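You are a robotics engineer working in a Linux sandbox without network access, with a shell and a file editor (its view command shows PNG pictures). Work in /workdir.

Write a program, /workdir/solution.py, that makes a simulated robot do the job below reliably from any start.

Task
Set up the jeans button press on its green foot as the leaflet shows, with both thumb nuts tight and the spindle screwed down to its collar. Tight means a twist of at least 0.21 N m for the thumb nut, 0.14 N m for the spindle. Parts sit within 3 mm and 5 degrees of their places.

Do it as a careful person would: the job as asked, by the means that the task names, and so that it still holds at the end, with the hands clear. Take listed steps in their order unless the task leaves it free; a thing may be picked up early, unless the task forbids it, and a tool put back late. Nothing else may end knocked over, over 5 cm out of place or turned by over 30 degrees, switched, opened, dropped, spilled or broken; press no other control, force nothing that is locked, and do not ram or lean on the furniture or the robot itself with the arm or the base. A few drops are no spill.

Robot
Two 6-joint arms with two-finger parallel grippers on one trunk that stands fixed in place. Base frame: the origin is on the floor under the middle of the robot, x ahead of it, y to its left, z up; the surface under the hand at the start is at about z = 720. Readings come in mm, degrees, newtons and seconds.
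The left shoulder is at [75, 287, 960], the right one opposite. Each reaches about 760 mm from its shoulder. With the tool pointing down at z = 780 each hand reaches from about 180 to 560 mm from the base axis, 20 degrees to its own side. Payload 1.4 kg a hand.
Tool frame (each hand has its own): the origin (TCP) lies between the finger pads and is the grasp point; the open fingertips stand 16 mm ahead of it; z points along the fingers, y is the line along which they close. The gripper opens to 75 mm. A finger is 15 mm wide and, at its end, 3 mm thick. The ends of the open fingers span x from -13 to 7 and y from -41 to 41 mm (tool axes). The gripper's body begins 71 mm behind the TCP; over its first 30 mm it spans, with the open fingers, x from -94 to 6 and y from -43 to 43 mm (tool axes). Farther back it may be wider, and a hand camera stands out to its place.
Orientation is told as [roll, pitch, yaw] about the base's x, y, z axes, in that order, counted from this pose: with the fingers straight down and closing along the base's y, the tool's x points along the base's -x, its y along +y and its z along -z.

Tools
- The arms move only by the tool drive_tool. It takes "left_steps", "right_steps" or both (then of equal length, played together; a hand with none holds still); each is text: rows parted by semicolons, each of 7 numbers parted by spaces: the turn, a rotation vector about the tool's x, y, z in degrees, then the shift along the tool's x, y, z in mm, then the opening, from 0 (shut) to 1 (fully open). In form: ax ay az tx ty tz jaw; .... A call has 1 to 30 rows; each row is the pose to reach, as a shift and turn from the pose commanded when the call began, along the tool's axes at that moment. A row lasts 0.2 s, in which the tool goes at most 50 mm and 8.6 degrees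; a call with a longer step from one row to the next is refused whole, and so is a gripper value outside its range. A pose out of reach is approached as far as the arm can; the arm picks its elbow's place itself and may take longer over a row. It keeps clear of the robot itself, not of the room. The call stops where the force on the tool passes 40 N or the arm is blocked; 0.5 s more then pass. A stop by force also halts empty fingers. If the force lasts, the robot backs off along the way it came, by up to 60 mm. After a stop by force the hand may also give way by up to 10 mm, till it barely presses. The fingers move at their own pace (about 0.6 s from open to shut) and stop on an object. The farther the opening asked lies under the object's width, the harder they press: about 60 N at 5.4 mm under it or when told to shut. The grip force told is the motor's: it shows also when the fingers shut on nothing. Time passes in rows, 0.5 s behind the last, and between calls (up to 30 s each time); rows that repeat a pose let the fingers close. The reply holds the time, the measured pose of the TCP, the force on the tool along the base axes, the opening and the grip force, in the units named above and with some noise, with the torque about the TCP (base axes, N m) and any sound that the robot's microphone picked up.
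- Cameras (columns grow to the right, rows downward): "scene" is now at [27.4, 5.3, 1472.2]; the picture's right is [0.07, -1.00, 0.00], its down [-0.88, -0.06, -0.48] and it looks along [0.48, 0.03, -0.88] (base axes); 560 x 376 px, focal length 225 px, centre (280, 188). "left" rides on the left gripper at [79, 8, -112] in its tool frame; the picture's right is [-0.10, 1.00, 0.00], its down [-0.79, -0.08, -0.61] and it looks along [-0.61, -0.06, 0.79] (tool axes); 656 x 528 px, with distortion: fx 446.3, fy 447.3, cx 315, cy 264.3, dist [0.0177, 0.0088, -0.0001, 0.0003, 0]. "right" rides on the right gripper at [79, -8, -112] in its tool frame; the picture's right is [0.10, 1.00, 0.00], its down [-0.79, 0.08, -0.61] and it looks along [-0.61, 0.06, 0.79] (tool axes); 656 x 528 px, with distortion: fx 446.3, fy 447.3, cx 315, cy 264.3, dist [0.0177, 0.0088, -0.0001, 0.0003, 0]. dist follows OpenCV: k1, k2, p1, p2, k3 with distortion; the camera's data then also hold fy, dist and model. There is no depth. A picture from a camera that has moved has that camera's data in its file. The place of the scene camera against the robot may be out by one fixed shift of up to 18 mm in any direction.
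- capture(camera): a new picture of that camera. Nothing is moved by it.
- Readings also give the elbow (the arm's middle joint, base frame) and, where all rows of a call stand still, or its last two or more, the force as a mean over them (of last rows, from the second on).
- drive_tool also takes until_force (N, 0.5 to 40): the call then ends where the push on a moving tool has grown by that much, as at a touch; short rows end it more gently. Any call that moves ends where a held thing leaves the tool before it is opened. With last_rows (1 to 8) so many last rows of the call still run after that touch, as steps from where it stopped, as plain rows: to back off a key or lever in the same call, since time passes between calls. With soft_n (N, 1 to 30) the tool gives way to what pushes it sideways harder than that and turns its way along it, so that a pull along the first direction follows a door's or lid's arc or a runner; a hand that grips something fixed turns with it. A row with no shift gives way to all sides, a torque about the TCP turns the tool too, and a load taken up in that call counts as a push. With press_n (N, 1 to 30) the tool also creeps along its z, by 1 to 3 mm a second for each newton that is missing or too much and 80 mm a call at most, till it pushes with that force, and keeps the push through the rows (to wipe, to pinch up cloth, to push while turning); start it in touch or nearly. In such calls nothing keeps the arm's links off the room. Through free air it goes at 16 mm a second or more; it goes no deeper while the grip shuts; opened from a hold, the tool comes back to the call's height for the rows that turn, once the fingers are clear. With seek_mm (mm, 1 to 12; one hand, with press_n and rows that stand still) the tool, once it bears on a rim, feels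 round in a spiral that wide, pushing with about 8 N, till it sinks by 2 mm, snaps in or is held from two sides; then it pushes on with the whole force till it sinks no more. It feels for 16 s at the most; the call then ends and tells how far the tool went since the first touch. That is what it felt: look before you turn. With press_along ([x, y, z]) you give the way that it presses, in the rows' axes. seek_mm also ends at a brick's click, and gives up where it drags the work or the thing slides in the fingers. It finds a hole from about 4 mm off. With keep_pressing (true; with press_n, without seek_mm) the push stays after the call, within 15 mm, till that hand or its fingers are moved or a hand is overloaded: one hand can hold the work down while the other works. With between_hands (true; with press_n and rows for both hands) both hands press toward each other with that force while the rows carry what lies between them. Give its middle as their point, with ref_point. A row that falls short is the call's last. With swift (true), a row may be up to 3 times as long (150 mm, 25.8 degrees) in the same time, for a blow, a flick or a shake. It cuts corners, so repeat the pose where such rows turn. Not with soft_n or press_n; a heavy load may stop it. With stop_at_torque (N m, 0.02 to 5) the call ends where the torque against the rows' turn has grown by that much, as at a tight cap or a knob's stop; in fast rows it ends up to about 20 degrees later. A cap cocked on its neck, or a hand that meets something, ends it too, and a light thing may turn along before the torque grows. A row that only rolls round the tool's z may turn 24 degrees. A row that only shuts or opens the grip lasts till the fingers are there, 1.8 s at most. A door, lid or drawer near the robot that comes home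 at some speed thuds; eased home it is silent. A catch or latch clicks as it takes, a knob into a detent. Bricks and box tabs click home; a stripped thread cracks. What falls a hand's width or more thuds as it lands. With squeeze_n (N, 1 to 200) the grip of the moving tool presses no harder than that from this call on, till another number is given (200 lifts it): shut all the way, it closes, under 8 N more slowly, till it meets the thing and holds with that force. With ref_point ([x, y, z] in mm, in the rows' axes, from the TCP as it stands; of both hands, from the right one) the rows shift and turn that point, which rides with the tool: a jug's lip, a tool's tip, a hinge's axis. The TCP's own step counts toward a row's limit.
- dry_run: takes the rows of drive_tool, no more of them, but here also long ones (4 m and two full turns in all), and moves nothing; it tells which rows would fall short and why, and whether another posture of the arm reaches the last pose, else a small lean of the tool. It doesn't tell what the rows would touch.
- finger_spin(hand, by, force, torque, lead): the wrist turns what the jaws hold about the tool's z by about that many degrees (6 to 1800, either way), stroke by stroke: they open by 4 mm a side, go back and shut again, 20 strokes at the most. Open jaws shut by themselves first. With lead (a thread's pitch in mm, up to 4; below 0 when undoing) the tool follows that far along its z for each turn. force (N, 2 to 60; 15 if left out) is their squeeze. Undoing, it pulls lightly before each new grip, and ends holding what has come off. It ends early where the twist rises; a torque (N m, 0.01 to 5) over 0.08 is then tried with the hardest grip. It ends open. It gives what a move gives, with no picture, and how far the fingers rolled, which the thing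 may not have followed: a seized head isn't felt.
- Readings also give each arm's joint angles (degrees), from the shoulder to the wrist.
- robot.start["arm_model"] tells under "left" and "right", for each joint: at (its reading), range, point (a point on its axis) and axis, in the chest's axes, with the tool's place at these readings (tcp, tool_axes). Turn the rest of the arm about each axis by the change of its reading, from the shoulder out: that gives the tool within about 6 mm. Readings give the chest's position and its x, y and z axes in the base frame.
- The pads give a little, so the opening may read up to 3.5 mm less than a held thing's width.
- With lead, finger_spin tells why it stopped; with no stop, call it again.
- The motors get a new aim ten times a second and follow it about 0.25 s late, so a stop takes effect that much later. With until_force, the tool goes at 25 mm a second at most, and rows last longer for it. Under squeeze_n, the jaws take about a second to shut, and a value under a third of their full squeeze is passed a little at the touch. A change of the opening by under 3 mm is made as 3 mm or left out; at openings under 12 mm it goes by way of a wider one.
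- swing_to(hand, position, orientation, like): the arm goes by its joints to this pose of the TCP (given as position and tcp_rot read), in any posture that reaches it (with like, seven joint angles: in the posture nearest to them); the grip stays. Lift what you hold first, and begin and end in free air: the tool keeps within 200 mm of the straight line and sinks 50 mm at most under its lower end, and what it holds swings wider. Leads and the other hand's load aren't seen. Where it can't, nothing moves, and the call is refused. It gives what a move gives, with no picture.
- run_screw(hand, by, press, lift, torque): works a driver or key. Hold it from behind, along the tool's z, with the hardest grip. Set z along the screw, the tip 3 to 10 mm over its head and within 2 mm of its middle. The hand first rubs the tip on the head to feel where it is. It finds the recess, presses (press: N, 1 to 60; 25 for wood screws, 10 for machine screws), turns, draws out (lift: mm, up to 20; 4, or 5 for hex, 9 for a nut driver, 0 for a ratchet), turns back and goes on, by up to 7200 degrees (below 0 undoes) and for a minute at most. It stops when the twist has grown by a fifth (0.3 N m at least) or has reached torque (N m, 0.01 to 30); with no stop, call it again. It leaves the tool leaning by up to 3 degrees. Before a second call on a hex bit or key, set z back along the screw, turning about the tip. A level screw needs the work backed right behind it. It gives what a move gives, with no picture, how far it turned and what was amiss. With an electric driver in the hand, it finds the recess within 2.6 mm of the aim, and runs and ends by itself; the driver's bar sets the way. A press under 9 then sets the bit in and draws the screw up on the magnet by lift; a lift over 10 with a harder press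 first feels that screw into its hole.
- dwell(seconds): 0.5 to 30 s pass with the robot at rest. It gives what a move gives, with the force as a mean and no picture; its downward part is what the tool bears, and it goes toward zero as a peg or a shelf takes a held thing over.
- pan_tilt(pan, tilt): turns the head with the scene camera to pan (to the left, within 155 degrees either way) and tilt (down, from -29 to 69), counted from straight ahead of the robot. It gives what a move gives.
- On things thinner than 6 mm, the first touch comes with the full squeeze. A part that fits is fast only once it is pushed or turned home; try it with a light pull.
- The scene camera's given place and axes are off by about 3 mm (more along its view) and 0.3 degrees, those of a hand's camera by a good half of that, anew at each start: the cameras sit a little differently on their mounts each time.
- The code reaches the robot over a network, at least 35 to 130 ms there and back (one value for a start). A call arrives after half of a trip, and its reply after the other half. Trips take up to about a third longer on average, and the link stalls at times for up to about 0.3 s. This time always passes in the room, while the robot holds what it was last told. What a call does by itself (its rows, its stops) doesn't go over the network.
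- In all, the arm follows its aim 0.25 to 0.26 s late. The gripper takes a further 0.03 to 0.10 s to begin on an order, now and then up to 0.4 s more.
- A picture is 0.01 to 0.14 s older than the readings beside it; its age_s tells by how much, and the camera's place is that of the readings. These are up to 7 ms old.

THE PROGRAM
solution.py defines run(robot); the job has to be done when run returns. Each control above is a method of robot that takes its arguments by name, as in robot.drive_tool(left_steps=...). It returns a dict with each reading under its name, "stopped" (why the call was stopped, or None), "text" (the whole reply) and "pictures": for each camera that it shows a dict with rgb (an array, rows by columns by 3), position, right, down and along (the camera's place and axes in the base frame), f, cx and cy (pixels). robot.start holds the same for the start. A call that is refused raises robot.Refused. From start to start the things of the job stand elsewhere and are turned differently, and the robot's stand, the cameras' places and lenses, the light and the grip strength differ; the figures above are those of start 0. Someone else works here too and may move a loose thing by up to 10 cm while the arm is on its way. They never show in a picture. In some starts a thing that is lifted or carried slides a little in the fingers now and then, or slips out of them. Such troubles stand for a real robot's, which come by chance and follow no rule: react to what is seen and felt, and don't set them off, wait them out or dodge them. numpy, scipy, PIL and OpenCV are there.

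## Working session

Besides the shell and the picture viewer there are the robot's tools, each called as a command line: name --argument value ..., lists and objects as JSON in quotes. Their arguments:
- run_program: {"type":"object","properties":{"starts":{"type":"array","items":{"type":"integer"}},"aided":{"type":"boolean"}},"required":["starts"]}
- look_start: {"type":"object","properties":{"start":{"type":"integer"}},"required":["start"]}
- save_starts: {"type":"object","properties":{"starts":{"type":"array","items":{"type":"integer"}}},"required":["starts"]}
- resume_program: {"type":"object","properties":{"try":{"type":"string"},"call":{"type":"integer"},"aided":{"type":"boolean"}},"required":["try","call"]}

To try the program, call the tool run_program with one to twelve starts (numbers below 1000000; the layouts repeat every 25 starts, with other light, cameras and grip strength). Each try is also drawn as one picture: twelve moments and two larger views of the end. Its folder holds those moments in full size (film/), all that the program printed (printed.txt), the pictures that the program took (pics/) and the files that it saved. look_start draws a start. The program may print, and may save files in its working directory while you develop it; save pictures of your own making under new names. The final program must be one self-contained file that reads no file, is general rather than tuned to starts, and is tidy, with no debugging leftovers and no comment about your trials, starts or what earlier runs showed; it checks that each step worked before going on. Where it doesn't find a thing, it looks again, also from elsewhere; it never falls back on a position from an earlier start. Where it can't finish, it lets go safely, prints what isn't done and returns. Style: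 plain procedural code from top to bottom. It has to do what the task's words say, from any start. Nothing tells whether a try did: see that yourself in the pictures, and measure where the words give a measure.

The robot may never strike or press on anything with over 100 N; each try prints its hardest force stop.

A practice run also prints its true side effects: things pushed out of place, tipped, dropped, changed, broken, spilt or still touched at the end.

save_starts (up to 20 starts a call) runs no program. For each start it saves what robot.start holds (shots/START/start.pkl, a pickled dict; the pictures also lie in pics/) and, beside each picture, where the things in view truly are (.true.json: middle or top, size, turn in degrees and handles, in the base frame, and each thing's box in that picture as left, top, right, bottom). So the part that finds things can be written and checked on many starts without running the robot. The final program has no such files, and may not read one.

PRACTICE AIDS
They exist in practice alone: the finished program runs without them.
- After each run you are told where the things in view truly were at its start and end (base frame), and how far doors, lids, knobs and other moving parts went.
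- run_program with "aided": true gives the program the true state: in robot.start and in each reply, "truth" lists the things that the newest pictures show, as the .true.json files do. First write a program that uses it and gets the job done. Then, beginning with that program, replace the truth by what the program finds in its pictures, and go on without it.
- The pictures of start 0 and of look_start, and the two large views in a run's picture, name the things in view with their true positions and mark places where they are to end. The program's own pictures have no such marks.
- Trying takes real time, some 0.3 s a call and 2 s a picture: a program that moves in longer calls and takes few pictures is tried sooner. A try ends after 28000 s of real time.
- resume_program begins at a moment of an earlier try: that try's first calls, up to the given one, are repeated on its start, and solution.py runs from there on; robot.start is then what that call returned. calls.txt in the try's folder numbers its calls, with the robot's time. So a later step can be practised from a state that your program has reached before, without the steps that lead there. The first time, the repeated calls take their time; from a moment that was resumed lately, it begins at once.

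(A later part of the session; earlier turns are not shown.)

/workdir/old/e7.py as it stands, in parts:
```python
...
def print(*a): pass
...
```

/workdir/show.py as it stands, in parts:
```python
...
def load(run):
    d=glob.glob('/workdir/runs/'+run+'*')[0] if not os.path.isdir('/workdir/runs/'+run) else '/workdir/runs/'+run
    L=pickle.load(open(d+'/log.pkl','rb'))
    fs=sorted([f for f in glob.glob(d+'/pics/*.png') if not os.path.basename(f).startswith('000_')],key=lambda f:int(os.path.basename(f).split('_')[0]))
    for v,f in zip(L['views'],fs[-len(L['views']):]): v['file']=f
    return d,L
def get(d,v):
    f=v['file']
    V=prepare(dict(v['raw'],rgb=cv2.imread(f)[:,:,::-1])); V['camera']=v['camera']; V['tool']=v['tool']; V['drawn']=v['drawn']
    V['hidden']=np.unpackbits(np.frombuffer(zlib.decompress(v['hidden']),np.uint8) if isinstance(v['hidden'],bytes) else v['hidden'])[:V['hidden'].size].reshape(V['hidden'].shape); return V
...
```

View /workdir/v/a.png

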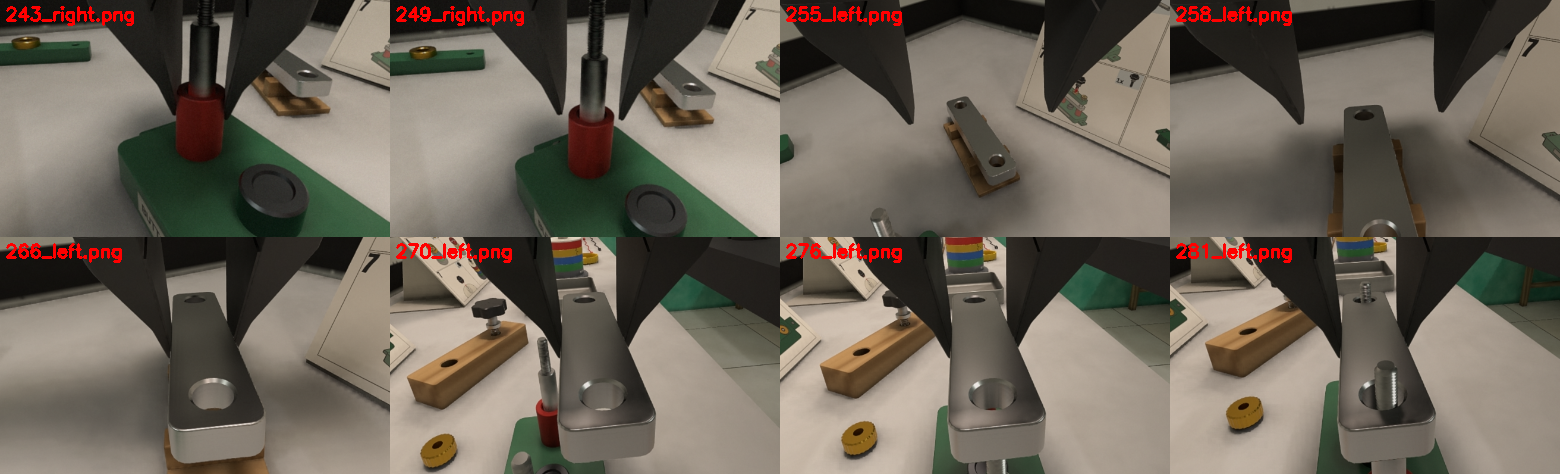

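run_program --starts '[106,116,103,120,115,214]' --aided true

```text
start 106: the program ran to its end; ended at 1428 s after 941 calls; force stops 0; side effects: none; picture: runs/053_start106/film.png
truly, at the start (base frame, mm): cup die middle [519.0, -196.0, 756.0], turned -78.0 degrees; punch plate middle [690.0, 260.0, 743.0], turned -89.0 degrees; bridge middle [463.0, 402.0, 733.0], turned -80.0 degrees; spring sleeve middle [423.0, 282.0, 738.0], turned -63.0 degrees; spring sleeve middle [410.0, 22.0, 738.0], turned 10.0 degrees; thumb nut middle [412.0, 149.0, 728.0], turned -139.0 degrees; thumb nut middle [649.0, 21.0, 728.0], turned -150.0 degrees; spindle middle [536.0, -279.0, 765.0], turned -78.0 degrees; die block middle [528.0, -240.0, 738.0], turned -78.0 degrees
truly, at the end (base frame, mm): cup die middle [518.0, 50.0, 742.0], turned -32.0 degrees; punch plate middle [518.0, 50.0, 779.0], turned -90.0 degrees; bridge middle [517.0, 50.0, 825.0], turned 91.0 degrees; spring sleeve middle [517.0, -2.0, 760.0], turned 0.0 degrees; thumb nut middle [517.0, -2.0, 838.0], turned -67.0 degrees; thumb nut middle [517.0, 102.0, 838.0], turned -34.0 degrees; spindle middle [517.0, 50.0, 835.0], turned 23.0 degrees; clamp nut middle [507.0, -650.0, 869.0], turned -90.0 degrees; scrap tray middle [517.0, -425.0, 737.0], turned -90.0 degrees; die block middle [526.0, -239.0, 738.0], turned -78.0 degrees; grader lid middle [507.0, -650.0, 844.0], turned -90.0 degrees
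The sleeve: it is not where it was seen.
UNDO nut left 30 free 0.02 0.31@-111 0.64@-111 0.64@-109 0.60@-106 0.48@-103 0.39@-100 0.34@-97 0.15@-94 0.11@-90 0.07@-88 0.09@-86 0.12@-83 0.14@-80 0.08@-77 0.12@-75 0.11@-72 0.11@-69 0.05@-67
UNDO nut left 25 free 0.08 0.21@-68 0.18@-68 0.12@-68 0.28@-68 0.17@-68 0.62@-67 0.44@-65 0.35@-62 0.31@-59 0.16@-56 0.11@-53 0.07@-51 0.07@-48 0.08@-45 0.08@-43 0.09@-40 0.10@-38 0.10@-35
UNDO spindle left 30 free 0.10 0.19@-20 0.31@-18 0.33@-15 0.32@-13 0.32@-10 0.16@-7 0.25@-5 0.23@-2 0.22@0 0.15@3 0.17@6 0.08@8 0.15@11 0.10@13 0.11@15 0.08@18 0.14@21 0.11@23
The press is set up.

start 116: the program ran to its end; ended at 1384 s after 909 calls; force stops 0; side effects: none; picture: runs/053_start116/film.png
truly, at the start (base frame, mm): cup die middle [502.0, -169.0, 756.0], turned -123.0 degrees; punch plate middle [581.0, 279.0, 743.0], turned -66.0 degrees; bridge middle [407.0, 300.0, 733.0], turned -101.0 degrees; spring sleeve middle [634.0, 111.0, 738.0], turned -32.0 degrees; spring sleeve middle [345.0, -20.0, 738.0], turned 144.0 degrees; thumb nut middle [589.0, 22.0, 728.0], turned 22.0 degrees; thumb nut middle [303.0, -157.0, 728.0], turned 49.0 degrees; spindle middle [456.0, -241.0, 765.0], turned -123.0 degrees; die block middle [478.0, -207.0, 738.0], turned -123.0 degrees; scrap tray middle [467.0, -425.0, 737.0], turned -90.0 degrees
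truly, at the end (base frame, mm): cup die middle [467.0, 50.0, 742.0], turned -139.0 degrees; punch plate middle [467.0, 49.0, 779.0], turned -90.0 degrees; bridge middle [467.0, 49.0, 825.0], turned 89.0 degrees; spring sleeve middle [467.0, 101.0, 760.0], turned -33.0 degrees; spring sleeve middle [467.0, -2.0, 760.0], turned 144.0 degrees; thumb nut middle [467.0, 102.0, 838.0], turned 134.0 degrees; thumb nut middle [467.0, -2.0, 838.0], turned 76.0 degrees; spindle middle [467.0, 49.0, 835.0], turned -81.0 degrees; scrap tray middle [467.0, -425.0, 737.0], turned -90.0 degrees; die block middle [477.0, -207.0, 738.0], turned -122.0 degrees; clamp nut middle [457.0, -650.0, 869.0], turned -90.0 degrees; grader lid middle [457.0, -650.0, 844.0], turned -90.0 degrees
UNDO nut right 35 free 0.05 0.31@? 0.38@? 0.44@? 0.30@? 0.30@? 0.29@? 0.37@? 0.51@? 0.66@? 0.44@? 0.33@? 0.29@? 0.28@? 0.11@? 0.12@? 0.13@? 0.09@? 0.11@?
UNDO nut left 25 free 0.10 0.25@? 0.27@? 0.28@? 0.52@? 0.45@? 0.45@? 0.38@? 0.39@? 0.20@? 0.13@? 0.11@? 0.06@? 0.12@? 0.09@? 0.08@? 0.09@? 0.07@? 0.10@?
undo trouble the left hand was stopped: a pose was out of reach
The press is set up.

start 103: the program ran to its end; ended at 1489 s after 967 calls; force stops 0; side effects: none; picture: runs/053_start103/film.png
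truly, at the start (base frame, mm): cup die middle [541.0, -169.0, 756.0], turned -78.0 degrees; punch plate middle [575.0, 249.0, 743.0], turned -82.0 degrees; bridge middle [446.0, 279.0, 733.0], turned -40.0 degrees; spring sleeve middle [432.0, 173.0, 738.0], turned -99.0 degrees; thumb nut middle [626.0, 65.0, 728.0], turned 127.0 degrees; thumb nut middle [450.0, 87.0, 728.0], turned -9.0 degrees; spindle middle [559.0, -253.0, 765.0], turned -78.0 degrees; plate rest middle [575.0, 249.0, 731.0], turned -82.0 degrees; die block middle [550.0, -213.0, 738.0], turned -78.0 degrees
truly, at the end (base frame, mm): cup die middle [517.0, 50.0, 742.0], turned -89.0 degrees; punch plate middle [517.0, 50.0, 779.0], turned -90.0 degrees; bridge middle [517.0, 50.0, 825.0], turned -89.0 degrees; spring sleeve middle [517.0, 101.0, 760.0], turned -21.0 degrees; spring sleeve middle [517.0, -2.0, 760.0], turned -111.0 degrees; thumb nut middle [517.0, 102.0, 838.0], turned -135.0 degrees; thumb nut middle [517.0, -2.0, 838.0], turned 94.0 degrees; spindle middle [517.0, 50.0, 835.0], turned 23.0 degrees; scrap tray middle [517.0, -425.0, 737.0], turned -90.0 degrees; die block middle [549.0, -214.0, 738.0], turned -78.0 degrees; grader lid middle [507.0, -650.0, 844.0], turned -90.0 degrees
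UNDO nut right 30 free 0.08 0.26@64 0.45@64 0.33@64 0.25@64 0.30@64 0.36@64 0.46@65 0.46@67 0.39@70 0.20@73 0.14@76 0.11@78 0.10@81 0.10@84 0.12@86 0.11@89 0.07@92 0.05@94
UNDO nut left 30 free 0.08 0.30@-168 0.28@-168 0.18@-168 0.39@-168 0.38@-168 0.79@-167 0.60@-165 0.49@-163 0.40@-160 0.37@-157 0.33@-154 0.16@-151 0.10@-148 0.13@-145 0.12@-143 0.06@-140 0.07@-137 0.09@-135
UNDO spindle left 35 free 0.08 0.18@-19 0.30@-17 0.30@-15 0.27@-12 0.25@-10 0.27@-7 0.22@-5 0.22@-2 0.20@1 0.18@3 0.09@6 0.13@8 0.09@11 0.09@13 0.15@16 0.12@18 0.07@21 0.11@23
The press is set up.

start 120: the program ran to its end; ended at 2262 s after 1391 calls; force stops 0; side effects: none; picture: runs/053_start120/film.png
truly, at the start (base frame, mm): cup die middle [651.0, -124.0, 756.0], turned -68.0 degrees; punch plate middle [668.0, 276.0, 743.0], turned -55.0 degrees; bridge middle [429.0, 257.0, 733.0], turned -163.0 degrees; spring sleeve middle [428.0, 118.0, 738.0], turned -118.0 degrees; spring sleeve middle [361.0, 329.0, 738.0], turned 70.0 degrees; thumb nut middle [450.0, -50.0, 728.0], turned -122.0 degrees; thumb nut middle [518.0, -103.0, 728.0], turned -105.0 degrees; spindle middle [684.0, -203.0, 765.0], turned -68.0 degrees; clamp nut middle [507.0, -650.0, 869.0], turned -90.0 degrees; grader lid middle [507.0, -650.0, 844.0], turned -90.0 degrees; scrap tray middle [517.0, -425.0, 737.0], turned -90.0 degrees; red sieve middle [507.0, -650.0, 822.0], turned -90.0 degrees; cracked sieve middle [507.0, -650.0, 801.0], turned -90.0 degrees; blue sieve middle [507.0, -650.0, 780.0], turned -90.0 degrees; green sieve middle [507.0, -650.0, 759.0], turned -90.0 degrees; grader base middle [507.0, -650.0, 795.0], turned -90.0 degrees
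truly, at the end (base frame, mm): cup die middle [517.0, 49.0, 742.0], turned -79.0 degrees; punch plate middle [518.0, 50.0, 779.0], turned -90.0 degrees; bridge middle [517.0, 49.0, 825.0], turned 90.0 degrees; spring sleeve middle [518.0, -2.0, 760.0], turned -138.0 degrees; spring sleeve middle [518.0, 102.0, 760.0], turned 18.0 degrees; thumb nut middle [526.0, 90.0, 844.0], turned 134.0 degrees; thumb nut middle [517.0, -2.0, 838.0], turned -19.0 degrees; spindle middle [682.0, -203.0, 765.0], turned -66.0 degrees; scrap tray middle [517.0, -425.0, 737.0], turned -90.0 degrees; clamp nut middle [507.0, -650.0, 869.0], turned -90.0 degrees
The nut: it is not where it was seen.
The nut: the right hand was stopped: stopped in row 4 (right hand): the held thing left the tool; the commanded pose is now the measured one.
UNDO nut right 55 free 0.10 0.33@-60 0.42@-60 0.45@-59 0.41@-56 0.51@-54 0.24@-51 0.21@-48 0.17@-45 0.07@-42 0.10@-40 0.11@-37 0.04@-35 0.02@-32 0.08@-30 0.11@-27 0.07@-24 0.13@-22 0.11@-19
The nut: it is not to be seen in its place.
The nut: it is not where it was seen.
The nut: it is nowhere to be seen.
The nut: it is nowhere to be seen.
The nut: it is nowhere to be seen.
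The nut: it is nowhere to be seen.
The nut: it is nowhere to be seen.
The nut: it is nowhere to be seen.
Stopped, as the nut does not get to its place. Not done: nut, spindle.

start 115: the program ran to its end; ended at 1341 s after 887 calls; force stops 0; side effects: none; picture: runs/053_start115/film.png
truly, at the start (base frame, mm): cup die middle [597.0, -32.0, 756.0], turned -101.0 degrees; punch plate middle [418.0, 296.0, 743.0], turned -110.0 degrees; bridge middle [578.0, 210.0, 733.0], turned 81.0 degrees; spring sleeve middle [497.0, 1.0, 738.0], turned 22.0 degrees; spring sleeve middle [342.0, -68.0, 738.0], turned 179.0 degrees; thumb nut middle [401.0, -203.0, 728.0], turned -148.0 degrees; thumb nut middle [260.0, 77.0, 728.0], turned 89.0 degrees; spindle middle [580.0, -115.0, 765.0], turned -101.0 degrees; plate rest middle [418.0, 296.0, 731.0], turned -110.0 degrees; die block middle [588.0, -76.0, 738.0], turned -101.0 degrees; scrap tray middle [417.0, -425.0, 737.0], turned -90.0 degrees
truly, at the end (base frame, mm): cup die middle [417.0, 50.0, 742.0], turned -71.0 degrees; punch plate middle [417.0, 50.0, 779.0], turned 90.0 degrees; bridge middle [416.0, 50.0, 825.0], turned 90.0 degrees; spring sleeve middle [417.0, 102.0, 760.0], turned 22.0 degrees; spring sleeve middle [417.0, -1.0, 760.0], turned -176.0 degrees; thumb nut middle [417.0, -2.0, 838.0], turned -94.0 degrees; thumb nut middle [417.0, 102.0, 838.0], turned -141.0 degrees; spindle middle [416.0, 50.0, 835.0], turned -45.0 degrees; plate rest middle [418.0, 296.0, 731.0], turned -109.0 degrees; scrap tray middle [417.0, -425.0, 737.0], turned -90.0 degrees; clamp nut middle [407.0, -650.0, 869.0], turned -90.0 degrees; grader lid middle [407.0, -650.0, 844.0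], turned -90.0 degrees; red sieve middle [407.0, -650.0, 822.0], turned -90.0 degrees; cracked sieve middle [407.0, -650.0, 801.0], turned -90.0 degrees
The plate: the left hand was stopped: stopped in row 5 (left hand): the held thing left the tool; the commanded pose is now the measured one.
undo trouble the left hand was stopped: a pose was out of reach
UNDO nut left 5 free 0.08 0.20@-175 0.08@-175 0.21@-175 0.30@-175 0.37@-175 0.59@-175 0.50@-172 0.41@-170 0.32@-167 0.25@-164 0.17@-161 0.15@-157 0.09@-154 -0.02@-152 0.11@-149 0.03@-147 0.10@-144 0.06@-142
UNDO spindle left 5 free 0.08 0.23@-89 0.29@-86 0.31@-83 0.17@-81 0.20@-78 0.19@-76 0.15@-73 0.14@-70 0.09@-67 0.06@-65 0.11@-62 0.06@-60 0.09@-57 0.10@-55 0.09@-52 0.14@-50 0.09@-47 0.10@-45
The press is set up.

start 214: the program ran to its end; ended at 1508 s after 1002 calls; force stops 0; side effects: none; picture: runs/053_start214/film.png
truly, at the start (base frame, mm): cup die middle [441.0, -306.0, 756.0], turned -110.0 degrees; punch plate middle [617.0, 0.0, 743.0], turned -148.0 degrees; bridge middle [535.0, 81.0, 733.0], turned 62.0 degrees; spring sleeve middle [674.0, -120.0, 738.0], turned 168.0 degrees; spring sleeve middle [570.0, 223.0, 738.0], turned -18.0 degrees; thumb nut middle [349.0, -8.0, 728.0], turned 148.0 degrees; thumb nut middle [400.0, -80.0, 728.0], turned 176.0 degrees; spindle middle [411.0, -386.0, 765.0], turned -110.0 degrees; die block middle [425.0, -349.0, 738.0], turned -110.0 degrees; plate rest middle [617.0, 0.0, 731.0], turned -148.0 degrees; scrap tray middle [136.0, -454.0, 737.0], turned -135.0 degrees
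truly, at the end (base frame, mm): cup die middle [472.0, -118.0, 742.0], turned -154.0 degrees; punch plate middle [472.0, -119.0, 779.0], turned -135.0 degrees; bridge middle [471.0, -118.0, 825.0], turned 46.0 degrees; spring sleeve middle [435.0, -155.0, 760.0], turned 170.0 degrees; spring sleeve middle [509.0, -82.0, 760.0], turned -82.0 degrees; thumb nut middle [435.0, -155.0, 838.0], turned -140.0 degrees; thumb nut middle [508.0, -81.0, 838.0], turned -146.0 degrees; spindle middle [471.0, -118.0, 835.0], turned -51.0 degrees; die block middle [425.0, -349.0, 738.0], turned -110.0 degrees; scrap tray middle [136.0, -454.0, 737.0], turned -135.0 degrees
The sleeve: it is not where it was seen.
UNDO nut right 5 free 0.07 0.18@-178 0.26@-178 0.33@-177 0.42@-177 0.39@-174 0.26@-171 0.14@-168 0.09@-165 0.08@-162 0.10@-160 0.11@-157 0.11@-155 0.10@-152 0.08@-150 0.04@-147 0.07@-145 0.11@-143 0.10@-140
UNDO nut right 30 free 0.12 0.19@-179 0.25@-179 0.18@-179 0.28@-179 0.29@-179 0.53@-178 0.41@-175 0.28@-172 0.28@-169 0.13@-166 0.08@-163 0.09@-161 0.09@-159 0.11@-156 0.04@-153 0.04@-151 0.09@-149 0.08@-146
UNDO spindle right 25 free 0.04 0.19@-94 0.38@-92 0.27@-90 0.28@-88 0.30@-85 0.25@-82 0.29@-80 0.22@-77 0.19@-74 0.14@-71 0.14@-69 0.15@-66 0.16@-64 0.09@-61 0.13@-59 0.10@-56 0.06@-54 0.07@-51
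The press is set up.
```

```bash
cd /workdir && cp final_051.py solution.py
grep -n "FITTED\|TROUBLE" runs/053_start120/debug.txt | cut -c1-260; awk '/FITTED nut/{f=1} f' runs/053_start120/debug.txt | cut -c1-230 | head -90
```

```text
52:[96 135] FITTED die 0
82:[155 211] FITTED sleeve 0
116:[218 291] FITTED sleeve 0
171:[289 393] FITTED plate 0
206:[342 468] FITTED bridge 0
211:[351 482] TROUBLE nut it is not where it was seen [([450.0, -50.0, 728.0], -122.0, 0), ([593.0, -53.0, 728.0], -100.0, 0), ([507.0, -650.0, 869.0], -90.0, 0)]
220:[368 510] TROUBLE nut the right hand was stopped: stopped in row 4 (right hand): the held thing left the tool; the commanded pose is now the measured one [([452.0, -51.0, 749.0], -123.0, 0), ([593.0, -53.0, 728.0], -100.0, 0)]
296:[541 824] FITTED nut 2
346:[669 967] TROUBLE nut it is not to be seen in its place [([526.0, 90.0, 844.0], 134.0, 147), ([517.0, -2.0, 838.0], -19.0, 0)]
360:[703 1017] TROUBLE nut it is not where it was seen [([526.0, 90.0, 844.0], 134.0, 147), ([517.0, -2.0, 838.0], -19.0, 0)]
396:[816 1218] TROUBLE nut it is nowhere to be seen [([526.0, 90.0, 844.0], 134.0, 147), ([517.0, -2.0, 838.0], -19.0, 0)]
434:[934 1435] TROUBLE nut it is nowhere to be seen [([526.0, 90.0, 844.0], 134.0, 147), ([517.0, -2.0, 838.0], -19.0, 0)]
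470:[1049 1642] TROUBLE nut it is nowhere to be seen [([526.0, 90.0, 844.0], 134.0, 147), ([517.0, -2.0, 838.0], -19.0, 0), ([507.0, -650.0, 869.0], -90.0, 0)]
505:[1161 1845] TROUBLE nut it is nowhere to be seen [([526.0, 90.0, 844.0], 134.0, 147), ([517.0, -2.0, 838.0], -19.0, 0)]
541:[1276 2058] TROUBLE nut it is nowhere to be seen [([526.0, 90.0, 844.0], 134.0, 147), ([517.0, -2.0, 838.0], -19.0, 0)]
576:[1388 2254] TROUBLE nut it is nowhere to be seen [([526.0, 90.0, 844.0], 134.0, 147), ([517.0, -2.0, 838.0], -19.0, 0)]
[541 824] FITTED nut 2
[541 824] strokes right 55 103.57 -36.43
[544 828]   press 0.8 185 [-1.6 -1.9 -0.4  0.  -0.1 -0.2]
[544 828]   seen nut 0.81 96 [-0.8 -1.1  0.1 -0.2 -1.6  0. ] TRUE [([517.0, -2.0, 838.0], -60.0, 0)]
[607 876] survey rest 0.96 [670. 281.] block 0.93 [ 666. -161.] nut 0.92 [410.  12.]
[607 876] plan {'name': 'nut', 'hand': 'left', 'tilt': 20, 'ease': 0.91, 'seat_yaw': 47.28, 'yaw': 320.0} [28, 5.5, 0, 0.0, 0.0, 5.0]
[611 882]   near 0.88 [(0.73, 87), (0.73, 87)] [411.6   9.6 719.4] [ 1.3 -2.9 -0.6 -0.   0.   0. ]
[614 886]   near 0.86 [(0.78, 91), (0.79, 92)] [411.    7.7 717.1] [-0.6 -2.  -2.3  0.  -0.   0. ]
[619 894]     down 3 [-2.   0.9  0.6] 0.64
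[620 895]   gripped 26.9 25.3 [-0.2 -1.4 -0.5 -0.  -0.1  0.3]
[623 898]   in hand nut 0.65 50 [-0.5 -1.   1.2 -2.2 -2.1  0. ] y 0.3
[626 903]   in hand nut 0.62 48 [-0.1  0.1  0.2 -0.2 -0.1 -0. ] y 0.2
[626 903]   press 0.71 215 [ 2.   0.5 -1.1  0.  -0.  -0.1]
[627 904]     down 0 [-0.  -0.7 -0.8] 0.18
[629 905]   in hand nut 0.62 48 [-0.2  0.1  0.1 -0.1 -0.1  0. ] y 0.2
[629 905]   press 0.7 190 [-0.   0.1  0.2  0.  -0.1 -0. ]
[629 905]    lined [ 0.2  0.5  0.9 -0.   0.  -0.2]
[631 908]   sunk to 4 rise 9.56 xy [-0.6  0.1] lag [ 0.2  0.9  1.1 -1.9 -0.3  0.4] T 0.0 F 3.7 gap 26.6 27.6
[632 912] turned rise 9.22 xy [ 3.2 -3.8] lag [ 0.4  1.9  0.5  1.1 -0.2 -0.8] T 0.11 F 4.2 gap 26.6 27.0
[633 913] pulled rise 21.24 xy [ 8.8 -4.8] lag [ 0.3 -1.7 -0.4  0.2 -0.1 -0.5] T 0.06 F -2.2 gap 26.6 27.0
[635 914]   in hand nut 0.62 47 [-0.1 -0.   0.2  0.1  0.1  0. ] y 0.1
[635 914]   press 0.84 180 [-0.8 -1.1  1.4 -0.1  0.   0. ]
[640 924]     down 2 [ 0.  -0.1 -0.4] 0.2
[642 925]   in hand nut 0.61 46 [ 0.   0.1  0.1  0.   0.  -0. ] y 0.2
[642 925]   press 0.74 201 [-1.6  1.9 -1.7 -0.1 -0.1 -0. ]
[642 925]    lined [-1.9 -1.9 -1.2  0.  -0.  -0.1]
[644 929]     down 1 [-0.3  0.3 -0.6] 0.3
[646 930]   in hand nut 0.62 47 [-0.1  0.1  0.2  0.  -0.  -0. ] y 0.3
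[646 930]   press 0.75 203 [ 0.   0.1  0.1  0.  -0.  -0. ]
[646 930]    lined [ 0.4 -0.3  0.7  0.   0.   0. ]
[648 932]   sunk to 4 rise 10.31 xy [ 1.6 -0.5] lag [-0.3  0.6  0.9 -1.4  0.5  0.4] T 0.01 F 4.9 gap 26.6 27.1
[648 932]   ways [ 0.   6.6  2.9  8.  13.   7.2  0.9  0. ]
[649 934]     down 0 [ 0.3 -0.4  1.4] 0.41
[651 935]   in hand nut 0.62 48 [ 0.   0.   0.1  0.1  0.  -0. ] y 0.3
[651 935]   press 0.76 205 [ 0.3 -0.   0.3  0.  -0.1 -0. ]
[651 935]    lined [-0.1  0.5 -0.9  0.   0.1 -0.1]
[653 939]     down 1 [-0.3 -0.6  1. ] 0.5
[654 941]    slide rise 9.06 xy [-5.9 -0.8] lag [ 0.2  1.3  0.6 -0.2 -0.7 -0.3] T -0.03 F 4.4 gap 26.6 27.5
[655 943]    slide rise 4.68 xy [0.1 3.2] lag [ 0.5  1.  -1.  -1.9  0.7 -0.4] T 0.04 F 0.6 gap 26.6 27.1
[656 946]    slide rise 0.65 xy [-0.2  2.7] lag [ 0.6  0.8 -1.4 -0.7  0.7  0.7] T -0.04 F 0.0 gap 26.6 26.6
[657 948]    slide rise 0.57 xy [-1.4  2.1] lag [ 0.4  0.8 -1.1 -0.1 -0.1  0.3] T -0.02 F -1.1 gap 26.6 27.2
[658 951] turned rise -1.92 xy [2.1 4.6] lag [-0.   1.5 -0.3  0.9 -1.6 -0.5] T 0.11 F 1.0 gap 26.6 27.0
[659 953] pulled rise 10.52 xy [3.3 4. ] lag [-0.1 -1.1 -2.   0.6 -1.3 -0.2] T 0.07 F -3.6 gap 26.6 27.3
[661 954]   in hand nut 0.61 47 [-0.2  0.  -0.3 -0.1 -0.1  0. ] y 0.2
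[661 954]   press 0.68 186 [-0.4 -1.1  1.1 -0.1  0.  -0. ]
[664 957] strokes left 20 47.28 -92.72
[667 965]   press 0.69 157 [ 0.2  1.3 -0.4 -0.  -0.2 -0.2]
[667 965]   seen nut 0.17 20 [-0.9 -0.6  7.3  0.2 -0.4 -0. ] TRUE [([526.0, 90.0, 844.0], 134.0, 147)]
[669 967]   press 0.77 175 [ 0.2  0.1  0.1  0.  -0.1 -0.1]
[669 967]   seen nut 0.18 21 [-0.9 -0.6  7.2  0.1 -0.2 -0. ] TRUE [([526.0, 90.0, 844.0], 134.0, 147)]
[669 967] TROUBLE nut it is not to be seen in its place [([526.0, 90.0, 844.0], 134.0, 147), ([517.0, -2.0, 838.0], -19.0, 0)]
[672 972]   press 0.76 337 [ 1.7 -0.3  0.1 -0.2 -0.1  0.1]
[672 972]   seen nut 0.25 30 [-2.3  1.1 13.3 -0.1 -1.  -0. ] TRUE [([526.0, 90.0, 844.0], 134.0, 147)]
[674 975] survey rest 0.96 [670. 281.] block 0.93 [ 666. -161.]
[676 977] survey rest 0.96 [671. 288.] block 0.93 [ 666. -157.]
[678 979] survey rest 0.96 [669. 280.] block 0.93 [ 664. -162.]
[680 981] survey rest 0.95 [668. 280.] block 0.91 [ 665. -161.]
[684 986] survey rest 0.91 [659. 287.] block 0.77 [ 669. -153.]
[689 994] survey block 0.93 [ 669. -158.] rest 0.66 [643. 280.]
[692 998] survey rest 0.93 [669. 287.] block 0.84 [ 669. -158.]
[697 1006] survey rest 0.93 [657. 287.] block 0.75 [ 669. -158.]
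[700 1011] survey rest 0.84 [657. 287.] block 0.68 [ 669. -158.] nut 0.62 [710.  42.]
[700 1011] plan {'name': 'nut', 'hand': 'left', 'tilt': 55, 'ease': 0.05, 'seat_yaw': 47.28, 'yaw': 320.0} [28, 8.5, 0, 3, 0.0, 5.0]
[703 1017]   near 0.27 [(0.17, 20), (0.0, 0)] [811.4  68.1 720.6] [101.2  26.3   0.6  -0.    0.   -0. ]
[703 1017] TROUBLE nut it is not where it was seen [([526.0, 90.0, 844.0], 134.0, 147), ([517.0, -2.0, 838.0], -19.0, 0)]
[706 1020]   press 0.76 351 [ 1.4 -0.1  0.1 -0.1 -0.1  0.1]
[706 1020]   seen nut 0.26 31 [-2.2  0.9 12.9  0.1 -1.1 -0. ] TRUE [([526.0, 90.0, 844.0], 134.0, 147)]
[709 1024] survey rest 0.96 [670. 281.] block 0.93 [ 666. -160.]
[713 1030]   any nut [710.2  41.8 730.5] [(np.float64(0.58), 13, 24), (np.float64(0.42), 178, 1), (np.float64(0.37), 88, 1), (np.float64(0.37), 88, 1)]
[716 1035]   any nut [595.5   3.  735. ] [(np.float64(1.02), 98, -2), (np.float64(0.99), 98, 10), (np.float64(0.96), 100, -2), (np.float64(0.96), 57, 13)]
[719 1040]   any nut [589.8  62.4 735. ] [(np.float64(1.14), 60, 25), (np.float64(1.14), 61, 24), (np.float64(1.12), 59, 12), (np.float64(1.12), 60, 25)]
[722 1047]   any nut [606.1  69.6 758.8] [(np.float64(1.0), 60, 111), (np.float64(0.98), 61, 111), (np.float64(0.98), 4, 110), (np.float64(0.97), 173, 110)]
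[722 1047]   best 1.14 [606.1  69.6 758.8] lean 59.62 low 744.51 TRUE [([526.0, 90.0, 844.0], 134.0, 147), ([517.0, -2.0, 838.0], -19.0, 0)]
[725 1054]   any nut [608.  111.4 735. ] [(np.float64(1.16), 61, 24), (np.float64(1.09), 61, 12), (np.float64(1.08), 62, 0), (np.float64(1.08), 62, 12)]
[728 1060]   any nut [598.4  45.  758.3] [(np.float64(1.04), 173, 110), (np.float64(1.0), 3, 111), (np.float64(0.99), 61, 109), (np.float64(0.98), 93, 109)]
[728 1060]   best 1.16 [598.4  45.  758.3] lean 60.84 low 743.99 TRUE [([526.0, 90.0, 844.0], 134.0, 147), ([517.0, -2.0, 838.0], -19.0, 0)]
[731 1067]   any nut [785.2  41.8 730.5] [(np.float64(0.61), 8, 4), (np.float64(0.57), 9, 15), (np.float64(0.55), 11, 26), (np.float64(0.41), 178, 22)]
[734 1071]   any nut [747.7 106.7 730.5] [(np.float64(0.49), 60, 24), (np.float64(0.47), 59, 24), (np.float64(0.47), 176, 23), (np.float64(0.46), 91, 11)]
[737 1076]   any nut [672.7 106.7 730.5] [(np.float64(0.41), 88, 14), (np.float64(0.4), 87, 14), (np.float64(0.39), 88, 26), (np.float64(0.38), 1, 14)]
[740 1081]   any nut [635.2  41.8 730.5] [(np.float64(1.0), 59, 13), (np.float64(1.0), 63, 0), (np.float64(0.99), 61, 25), (np.float64(0.98), 57, 1)]
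[745 1092]   any nut [672.7 -23.2 730.5] [(np.float64(0.95), 66, -2), (np.float64(0.93), 88, 24), (np.float64(0.91), 88, 12), (np.float64(0.89), 91, 0)]
[748 1096]   any nut [747.7 -23.2 730.5] [(np.float64(0.88), 61, -1), (np.float64(0.43), 177, 1), (np.float64(0.41), 89, 0), (np.float64(0.41), 90, 12)]
[751 1104] survey rest 0.96 [671. 288.] block 0.93 [ 667. -157.]
[753 1106] survey rest 0.96 [669. 279.] block 0.93 [ 663. -160.]
[755 1108] survey rest 0.95 [668. 284.] block 0.91 [ 664. -160.]
[759 1114] survey rest 0.91 [659. 287.] block 0.79 [ 670. -153.]
[764 1121] survey block 0.93 [ 669. -157.] rest 0.67 [640. 286.]
[769 1130]   any nut [589.2 158.9 735. ] [(np.float64(0.24), 60, 12), (np.float64(0.24), 60, 12), (np.float64(0.24), 60, 24), (np.float64(0.24), 60, 24)]
[774 1142] survey rest 0.93 [666. 293.] block 0.84 [ 669. -157.]
[779 1150] survey rest 0.94 [657. 287.] block 0.76 [ 669. -157.]
```

```bash
cd /workdir && python3 build.py >/dev/null && cp final_051.py solution.py && python3 - <<'EOF'
import pickle
L=pickle.load(open('runs/053_start120/log.pkl','rb'))
for v in L['views']:
    if 360<v['call']<392 or 600<v['call']<672:
        print(v['call'],v['hand'],[(t['centre'],t['yaw'],t.get('tilt')) for t in v['truth'] or [] if 'thumb' in t['name']])
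EOF
sed -n 206,232p runs/053_start120/debug.txt | cut -c1-220; python3 show.py 053_start120 611 614 623 629 651 661
```

```text
367 right [([452.0, -51.0, 749.0], -123.0, 0), ([593.0, -53.0, 728.0], -100.0, 0)]
378 left [([411.0, 5.0, 728.0], -172.0, 180), ([593.0, -53.0, 728.0], -100.0, 0)]
380 scene [([411.0, 5.0, 728.0], -172.0, 180), ([593.0, -53.0, 728.0], -100.0, 0)]
384 right [([411.0, 5.0, 728.0], -172.0, 180), ([593.0, -53.0, 728.0], -100.0, 0)]
387 right [([411.0, 5.0, 728.0], -172.0, 180), ([593.0, -53.0, 728.0], -100.0, 0)]
390 right [([411.0, 5.0, 728.0], -172.0, 180), ([593.0, -53.0, 728.0], -100.0, 0)]
602 right [([411.0, 5.0, 728.0], -172.0, 180), ([517.0, -2.0, 838.0], -19.0, 0)]
607 scene [([411.0, 5.0, 728.0], -172.0, 180), ([517.0, -2.0, 838.0], -19.0, 0)]
611 left [([411.0, 5.0, 728.0], -172.0, 180), ([517.0, -2.0, 838.0], -19.0, 0)]
614 left [([411.0, 5.0, 728.0], -172.0, 180), ([517.0, -2.0, 838.0], -19.0, 0)]
623 left [([413.0, 1.0, 746.0], -174.0, 179), ([517.0, -2.0, 838.0], -19.0, 0)]
626 left [([521.0, 98.0, 869.0], -117.0, 178), ([517.0, -2.0, 838.0], -19.0, 0)]
629 left [([519.0, 102.0, 854.0], -116.0, 177), ([517.0, -2.0, 838.0], -19.0, 0)]
635 left [([523.0, 93.0, 860.0], 133.0, 176), ([517.0, -2.0, 838.0], -19.0, 0)]
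642 left [([522.0, 104.0, 856.0], -116.0, 177), ([517.0, -2.0, 838.0], -19.0, 0)]
646 left [([519.0, 103.0, 854.0], -116.0, 177), ([517.0, -2.0, 838.0], -19.0, 0)]
651 left [([520.0, 102.0, 857.0], -116.0, 177), ([517.0, -2.0, 838.0], -19.0, 0)]
661 left [([517.0, 101.0, 849.0], 133.0, 178), ([517.0, -2.0, 838.0], -19.0, 0)]
667 left [([526.0, 90.0, 844.0], 134.0, 147), ([517.0, -2.0, 838.0], -19.0, 0)]
669 left [([526.0, 90.0, 844.0], 134.0, 147), ([517.0, -2.0, 838.0], -19.0, 0)]
[342 468] FITTED bridge 0
[344 472] survey rest 0.96 [670. 281.] nut 0.93 [451. -42.] block 0.92 [ 666. -161.] nut 0.92 [518. -95.]
[344 472] plan {'name': 'nut', 'hand': 'left', 'tilt': 35, 'ease': 0.65, 'seat_yaw': 27.26, 'yaw': 320.0} [28, 5.5, 0, 0.0, 0.0, 5.0]
[348 479]   near 0.89 [(0.88, 104), (0.89, 105)] [522.1 -96.8 721.1] [ 3.8 -2.1  1.1  0.   0.  -0. ]
[351 482]   near 0.23 [(0.0, 0), (0.01, 1)] [520.5 -96.6 720.9] [-1.6  0.3 -0.2 -0.  -0.  -0. ]
[351 482] TROUBLE nut it is not where it was seen [([450.0, -50.0, 728.0], -122.0, 0), ([593.0, -53.0, 728.0], -100.0, 0), ([507.0, -650.0, 869.0], -90.0, 0)]
[353 488] survey rest 0.96 [670. 281.] nut 0.93 [451. -42.] block 0.93 [ 666. -161.] nut 0.92 [594. -47.]
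[353 488] plan {'name': 'nut', 'hand': 'right', 'tilt': 35, 'ease': 0.65, 'seat_yaw': 93.57, 'yaw': 30.0} [28, 5.5, 0, 0.0, 0.0, 5.0]
[357 494]   near 0.82 [(0.89, 106), (0.89, 106)] [452.  -44.8 719.8] [ 0.9 -3.  -0.2 -0.  -0.   0. ]
[360 499]   near 0.86 [(0.75, 89), (0.76, 90)] [450.3 -44.9 718.9] [-1.7 -0.1 -0.9  0.  -0.   0. ]
[363 504]     down 1 [ 0.8 -0.6 -1. ] 0.59
[364 506]   gripped 27.2 26.7 [ 0.7 -1.4  1.3  0.5 -0.3  0.3]
[367 508]   in hand nut 0.83 63 [-0.8 -1.8 -0.3  0.2 -0.7 -0. ] y 0.3
[368 510]   STOP stopped in row 4 (right hand): the held thing left the tool; the commanded pose is now the measured one right joints allow a turn about the tool's z of: [110.0, -120.0] | stopped in row 4 (right hand): t
[368 510] TROUBLE nut the right hand was stopped: stopped in row 4 (right hand): the held thing left the tool; the commanded pose is now the measured one [([452.0, -51.0, 749.0], -123.0, 0), ([593.0, -53.0, 728.0], -100.
[378 523]   press 0.75 216 [-0.3  0.3  0.5 -0.1 -0.1 -0.1]
[378 523]   seen nut 0.08 9 [-0.8  0.7 -0.4 -0.3 -0.3  0. ] TRUE []
[380 526] survey rest 0.96 [670. 281.] block 0.93 [ 667. -161.] nut 0.92 [594. -47.] nut 0.92 [410.  12.]
[384 532]   any nut [453.1 -46.6 720. ] [(np.float64(1.32), 94, 10), (np.float64(1.16), 84, 23), (np.float64(0.97), 88, 24), (np.float64(0.55), 179, 14)]
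[387 538]   any nut [575.  -51.3 744.2] [(np.float64(1.59), 4, -1), (np.float64(1.46), 5, 10), (np.float64(1.41), 63, -1), (np.float64(1.39), 91, -2)]
[387 538]   best 3.18 [596.  -48.  730.2] lean 3.98 low 718.95 TRUE [([411.0, 5.0, 728.0], -172.0, 180), ([593.0, -53.0, 728.0], -100.0, 0)]
[387 538] plan {'name': 'nut', 'hand': 'right', 'tilt': 50, 'ease': 0.52, 'seat_yaw': 103.57, 'yaw': 30.05} [28, 5.5, 0, 0.0, 0.0, 5.0]
[390 546]   near 0.9 [(0.88, 105), (0.87, 104)] [594.3 -43.8 719.5] [-1.7  4.3 -0.5 -0.   0.  -0. ]
[393 551]   near 0.9 [(0.73, 86), (0.75, 88)] [593.4 -47.3 718. ] [-1.  -3.5 -1.5  0.1 -0.1 -0. ]
[396 556]     down 1 [ 1.2  0.3 -2.1] 0.17
[397 557]   gripped 26.6 26.7 [-1.2 -0.6  2.3 -0.2 -0.3 -0.3]
[400 560]   in hand nut 0.61 48 [ 0.3 -0.1 -1.5 -0.   0.2  0. ] y 0.3
```

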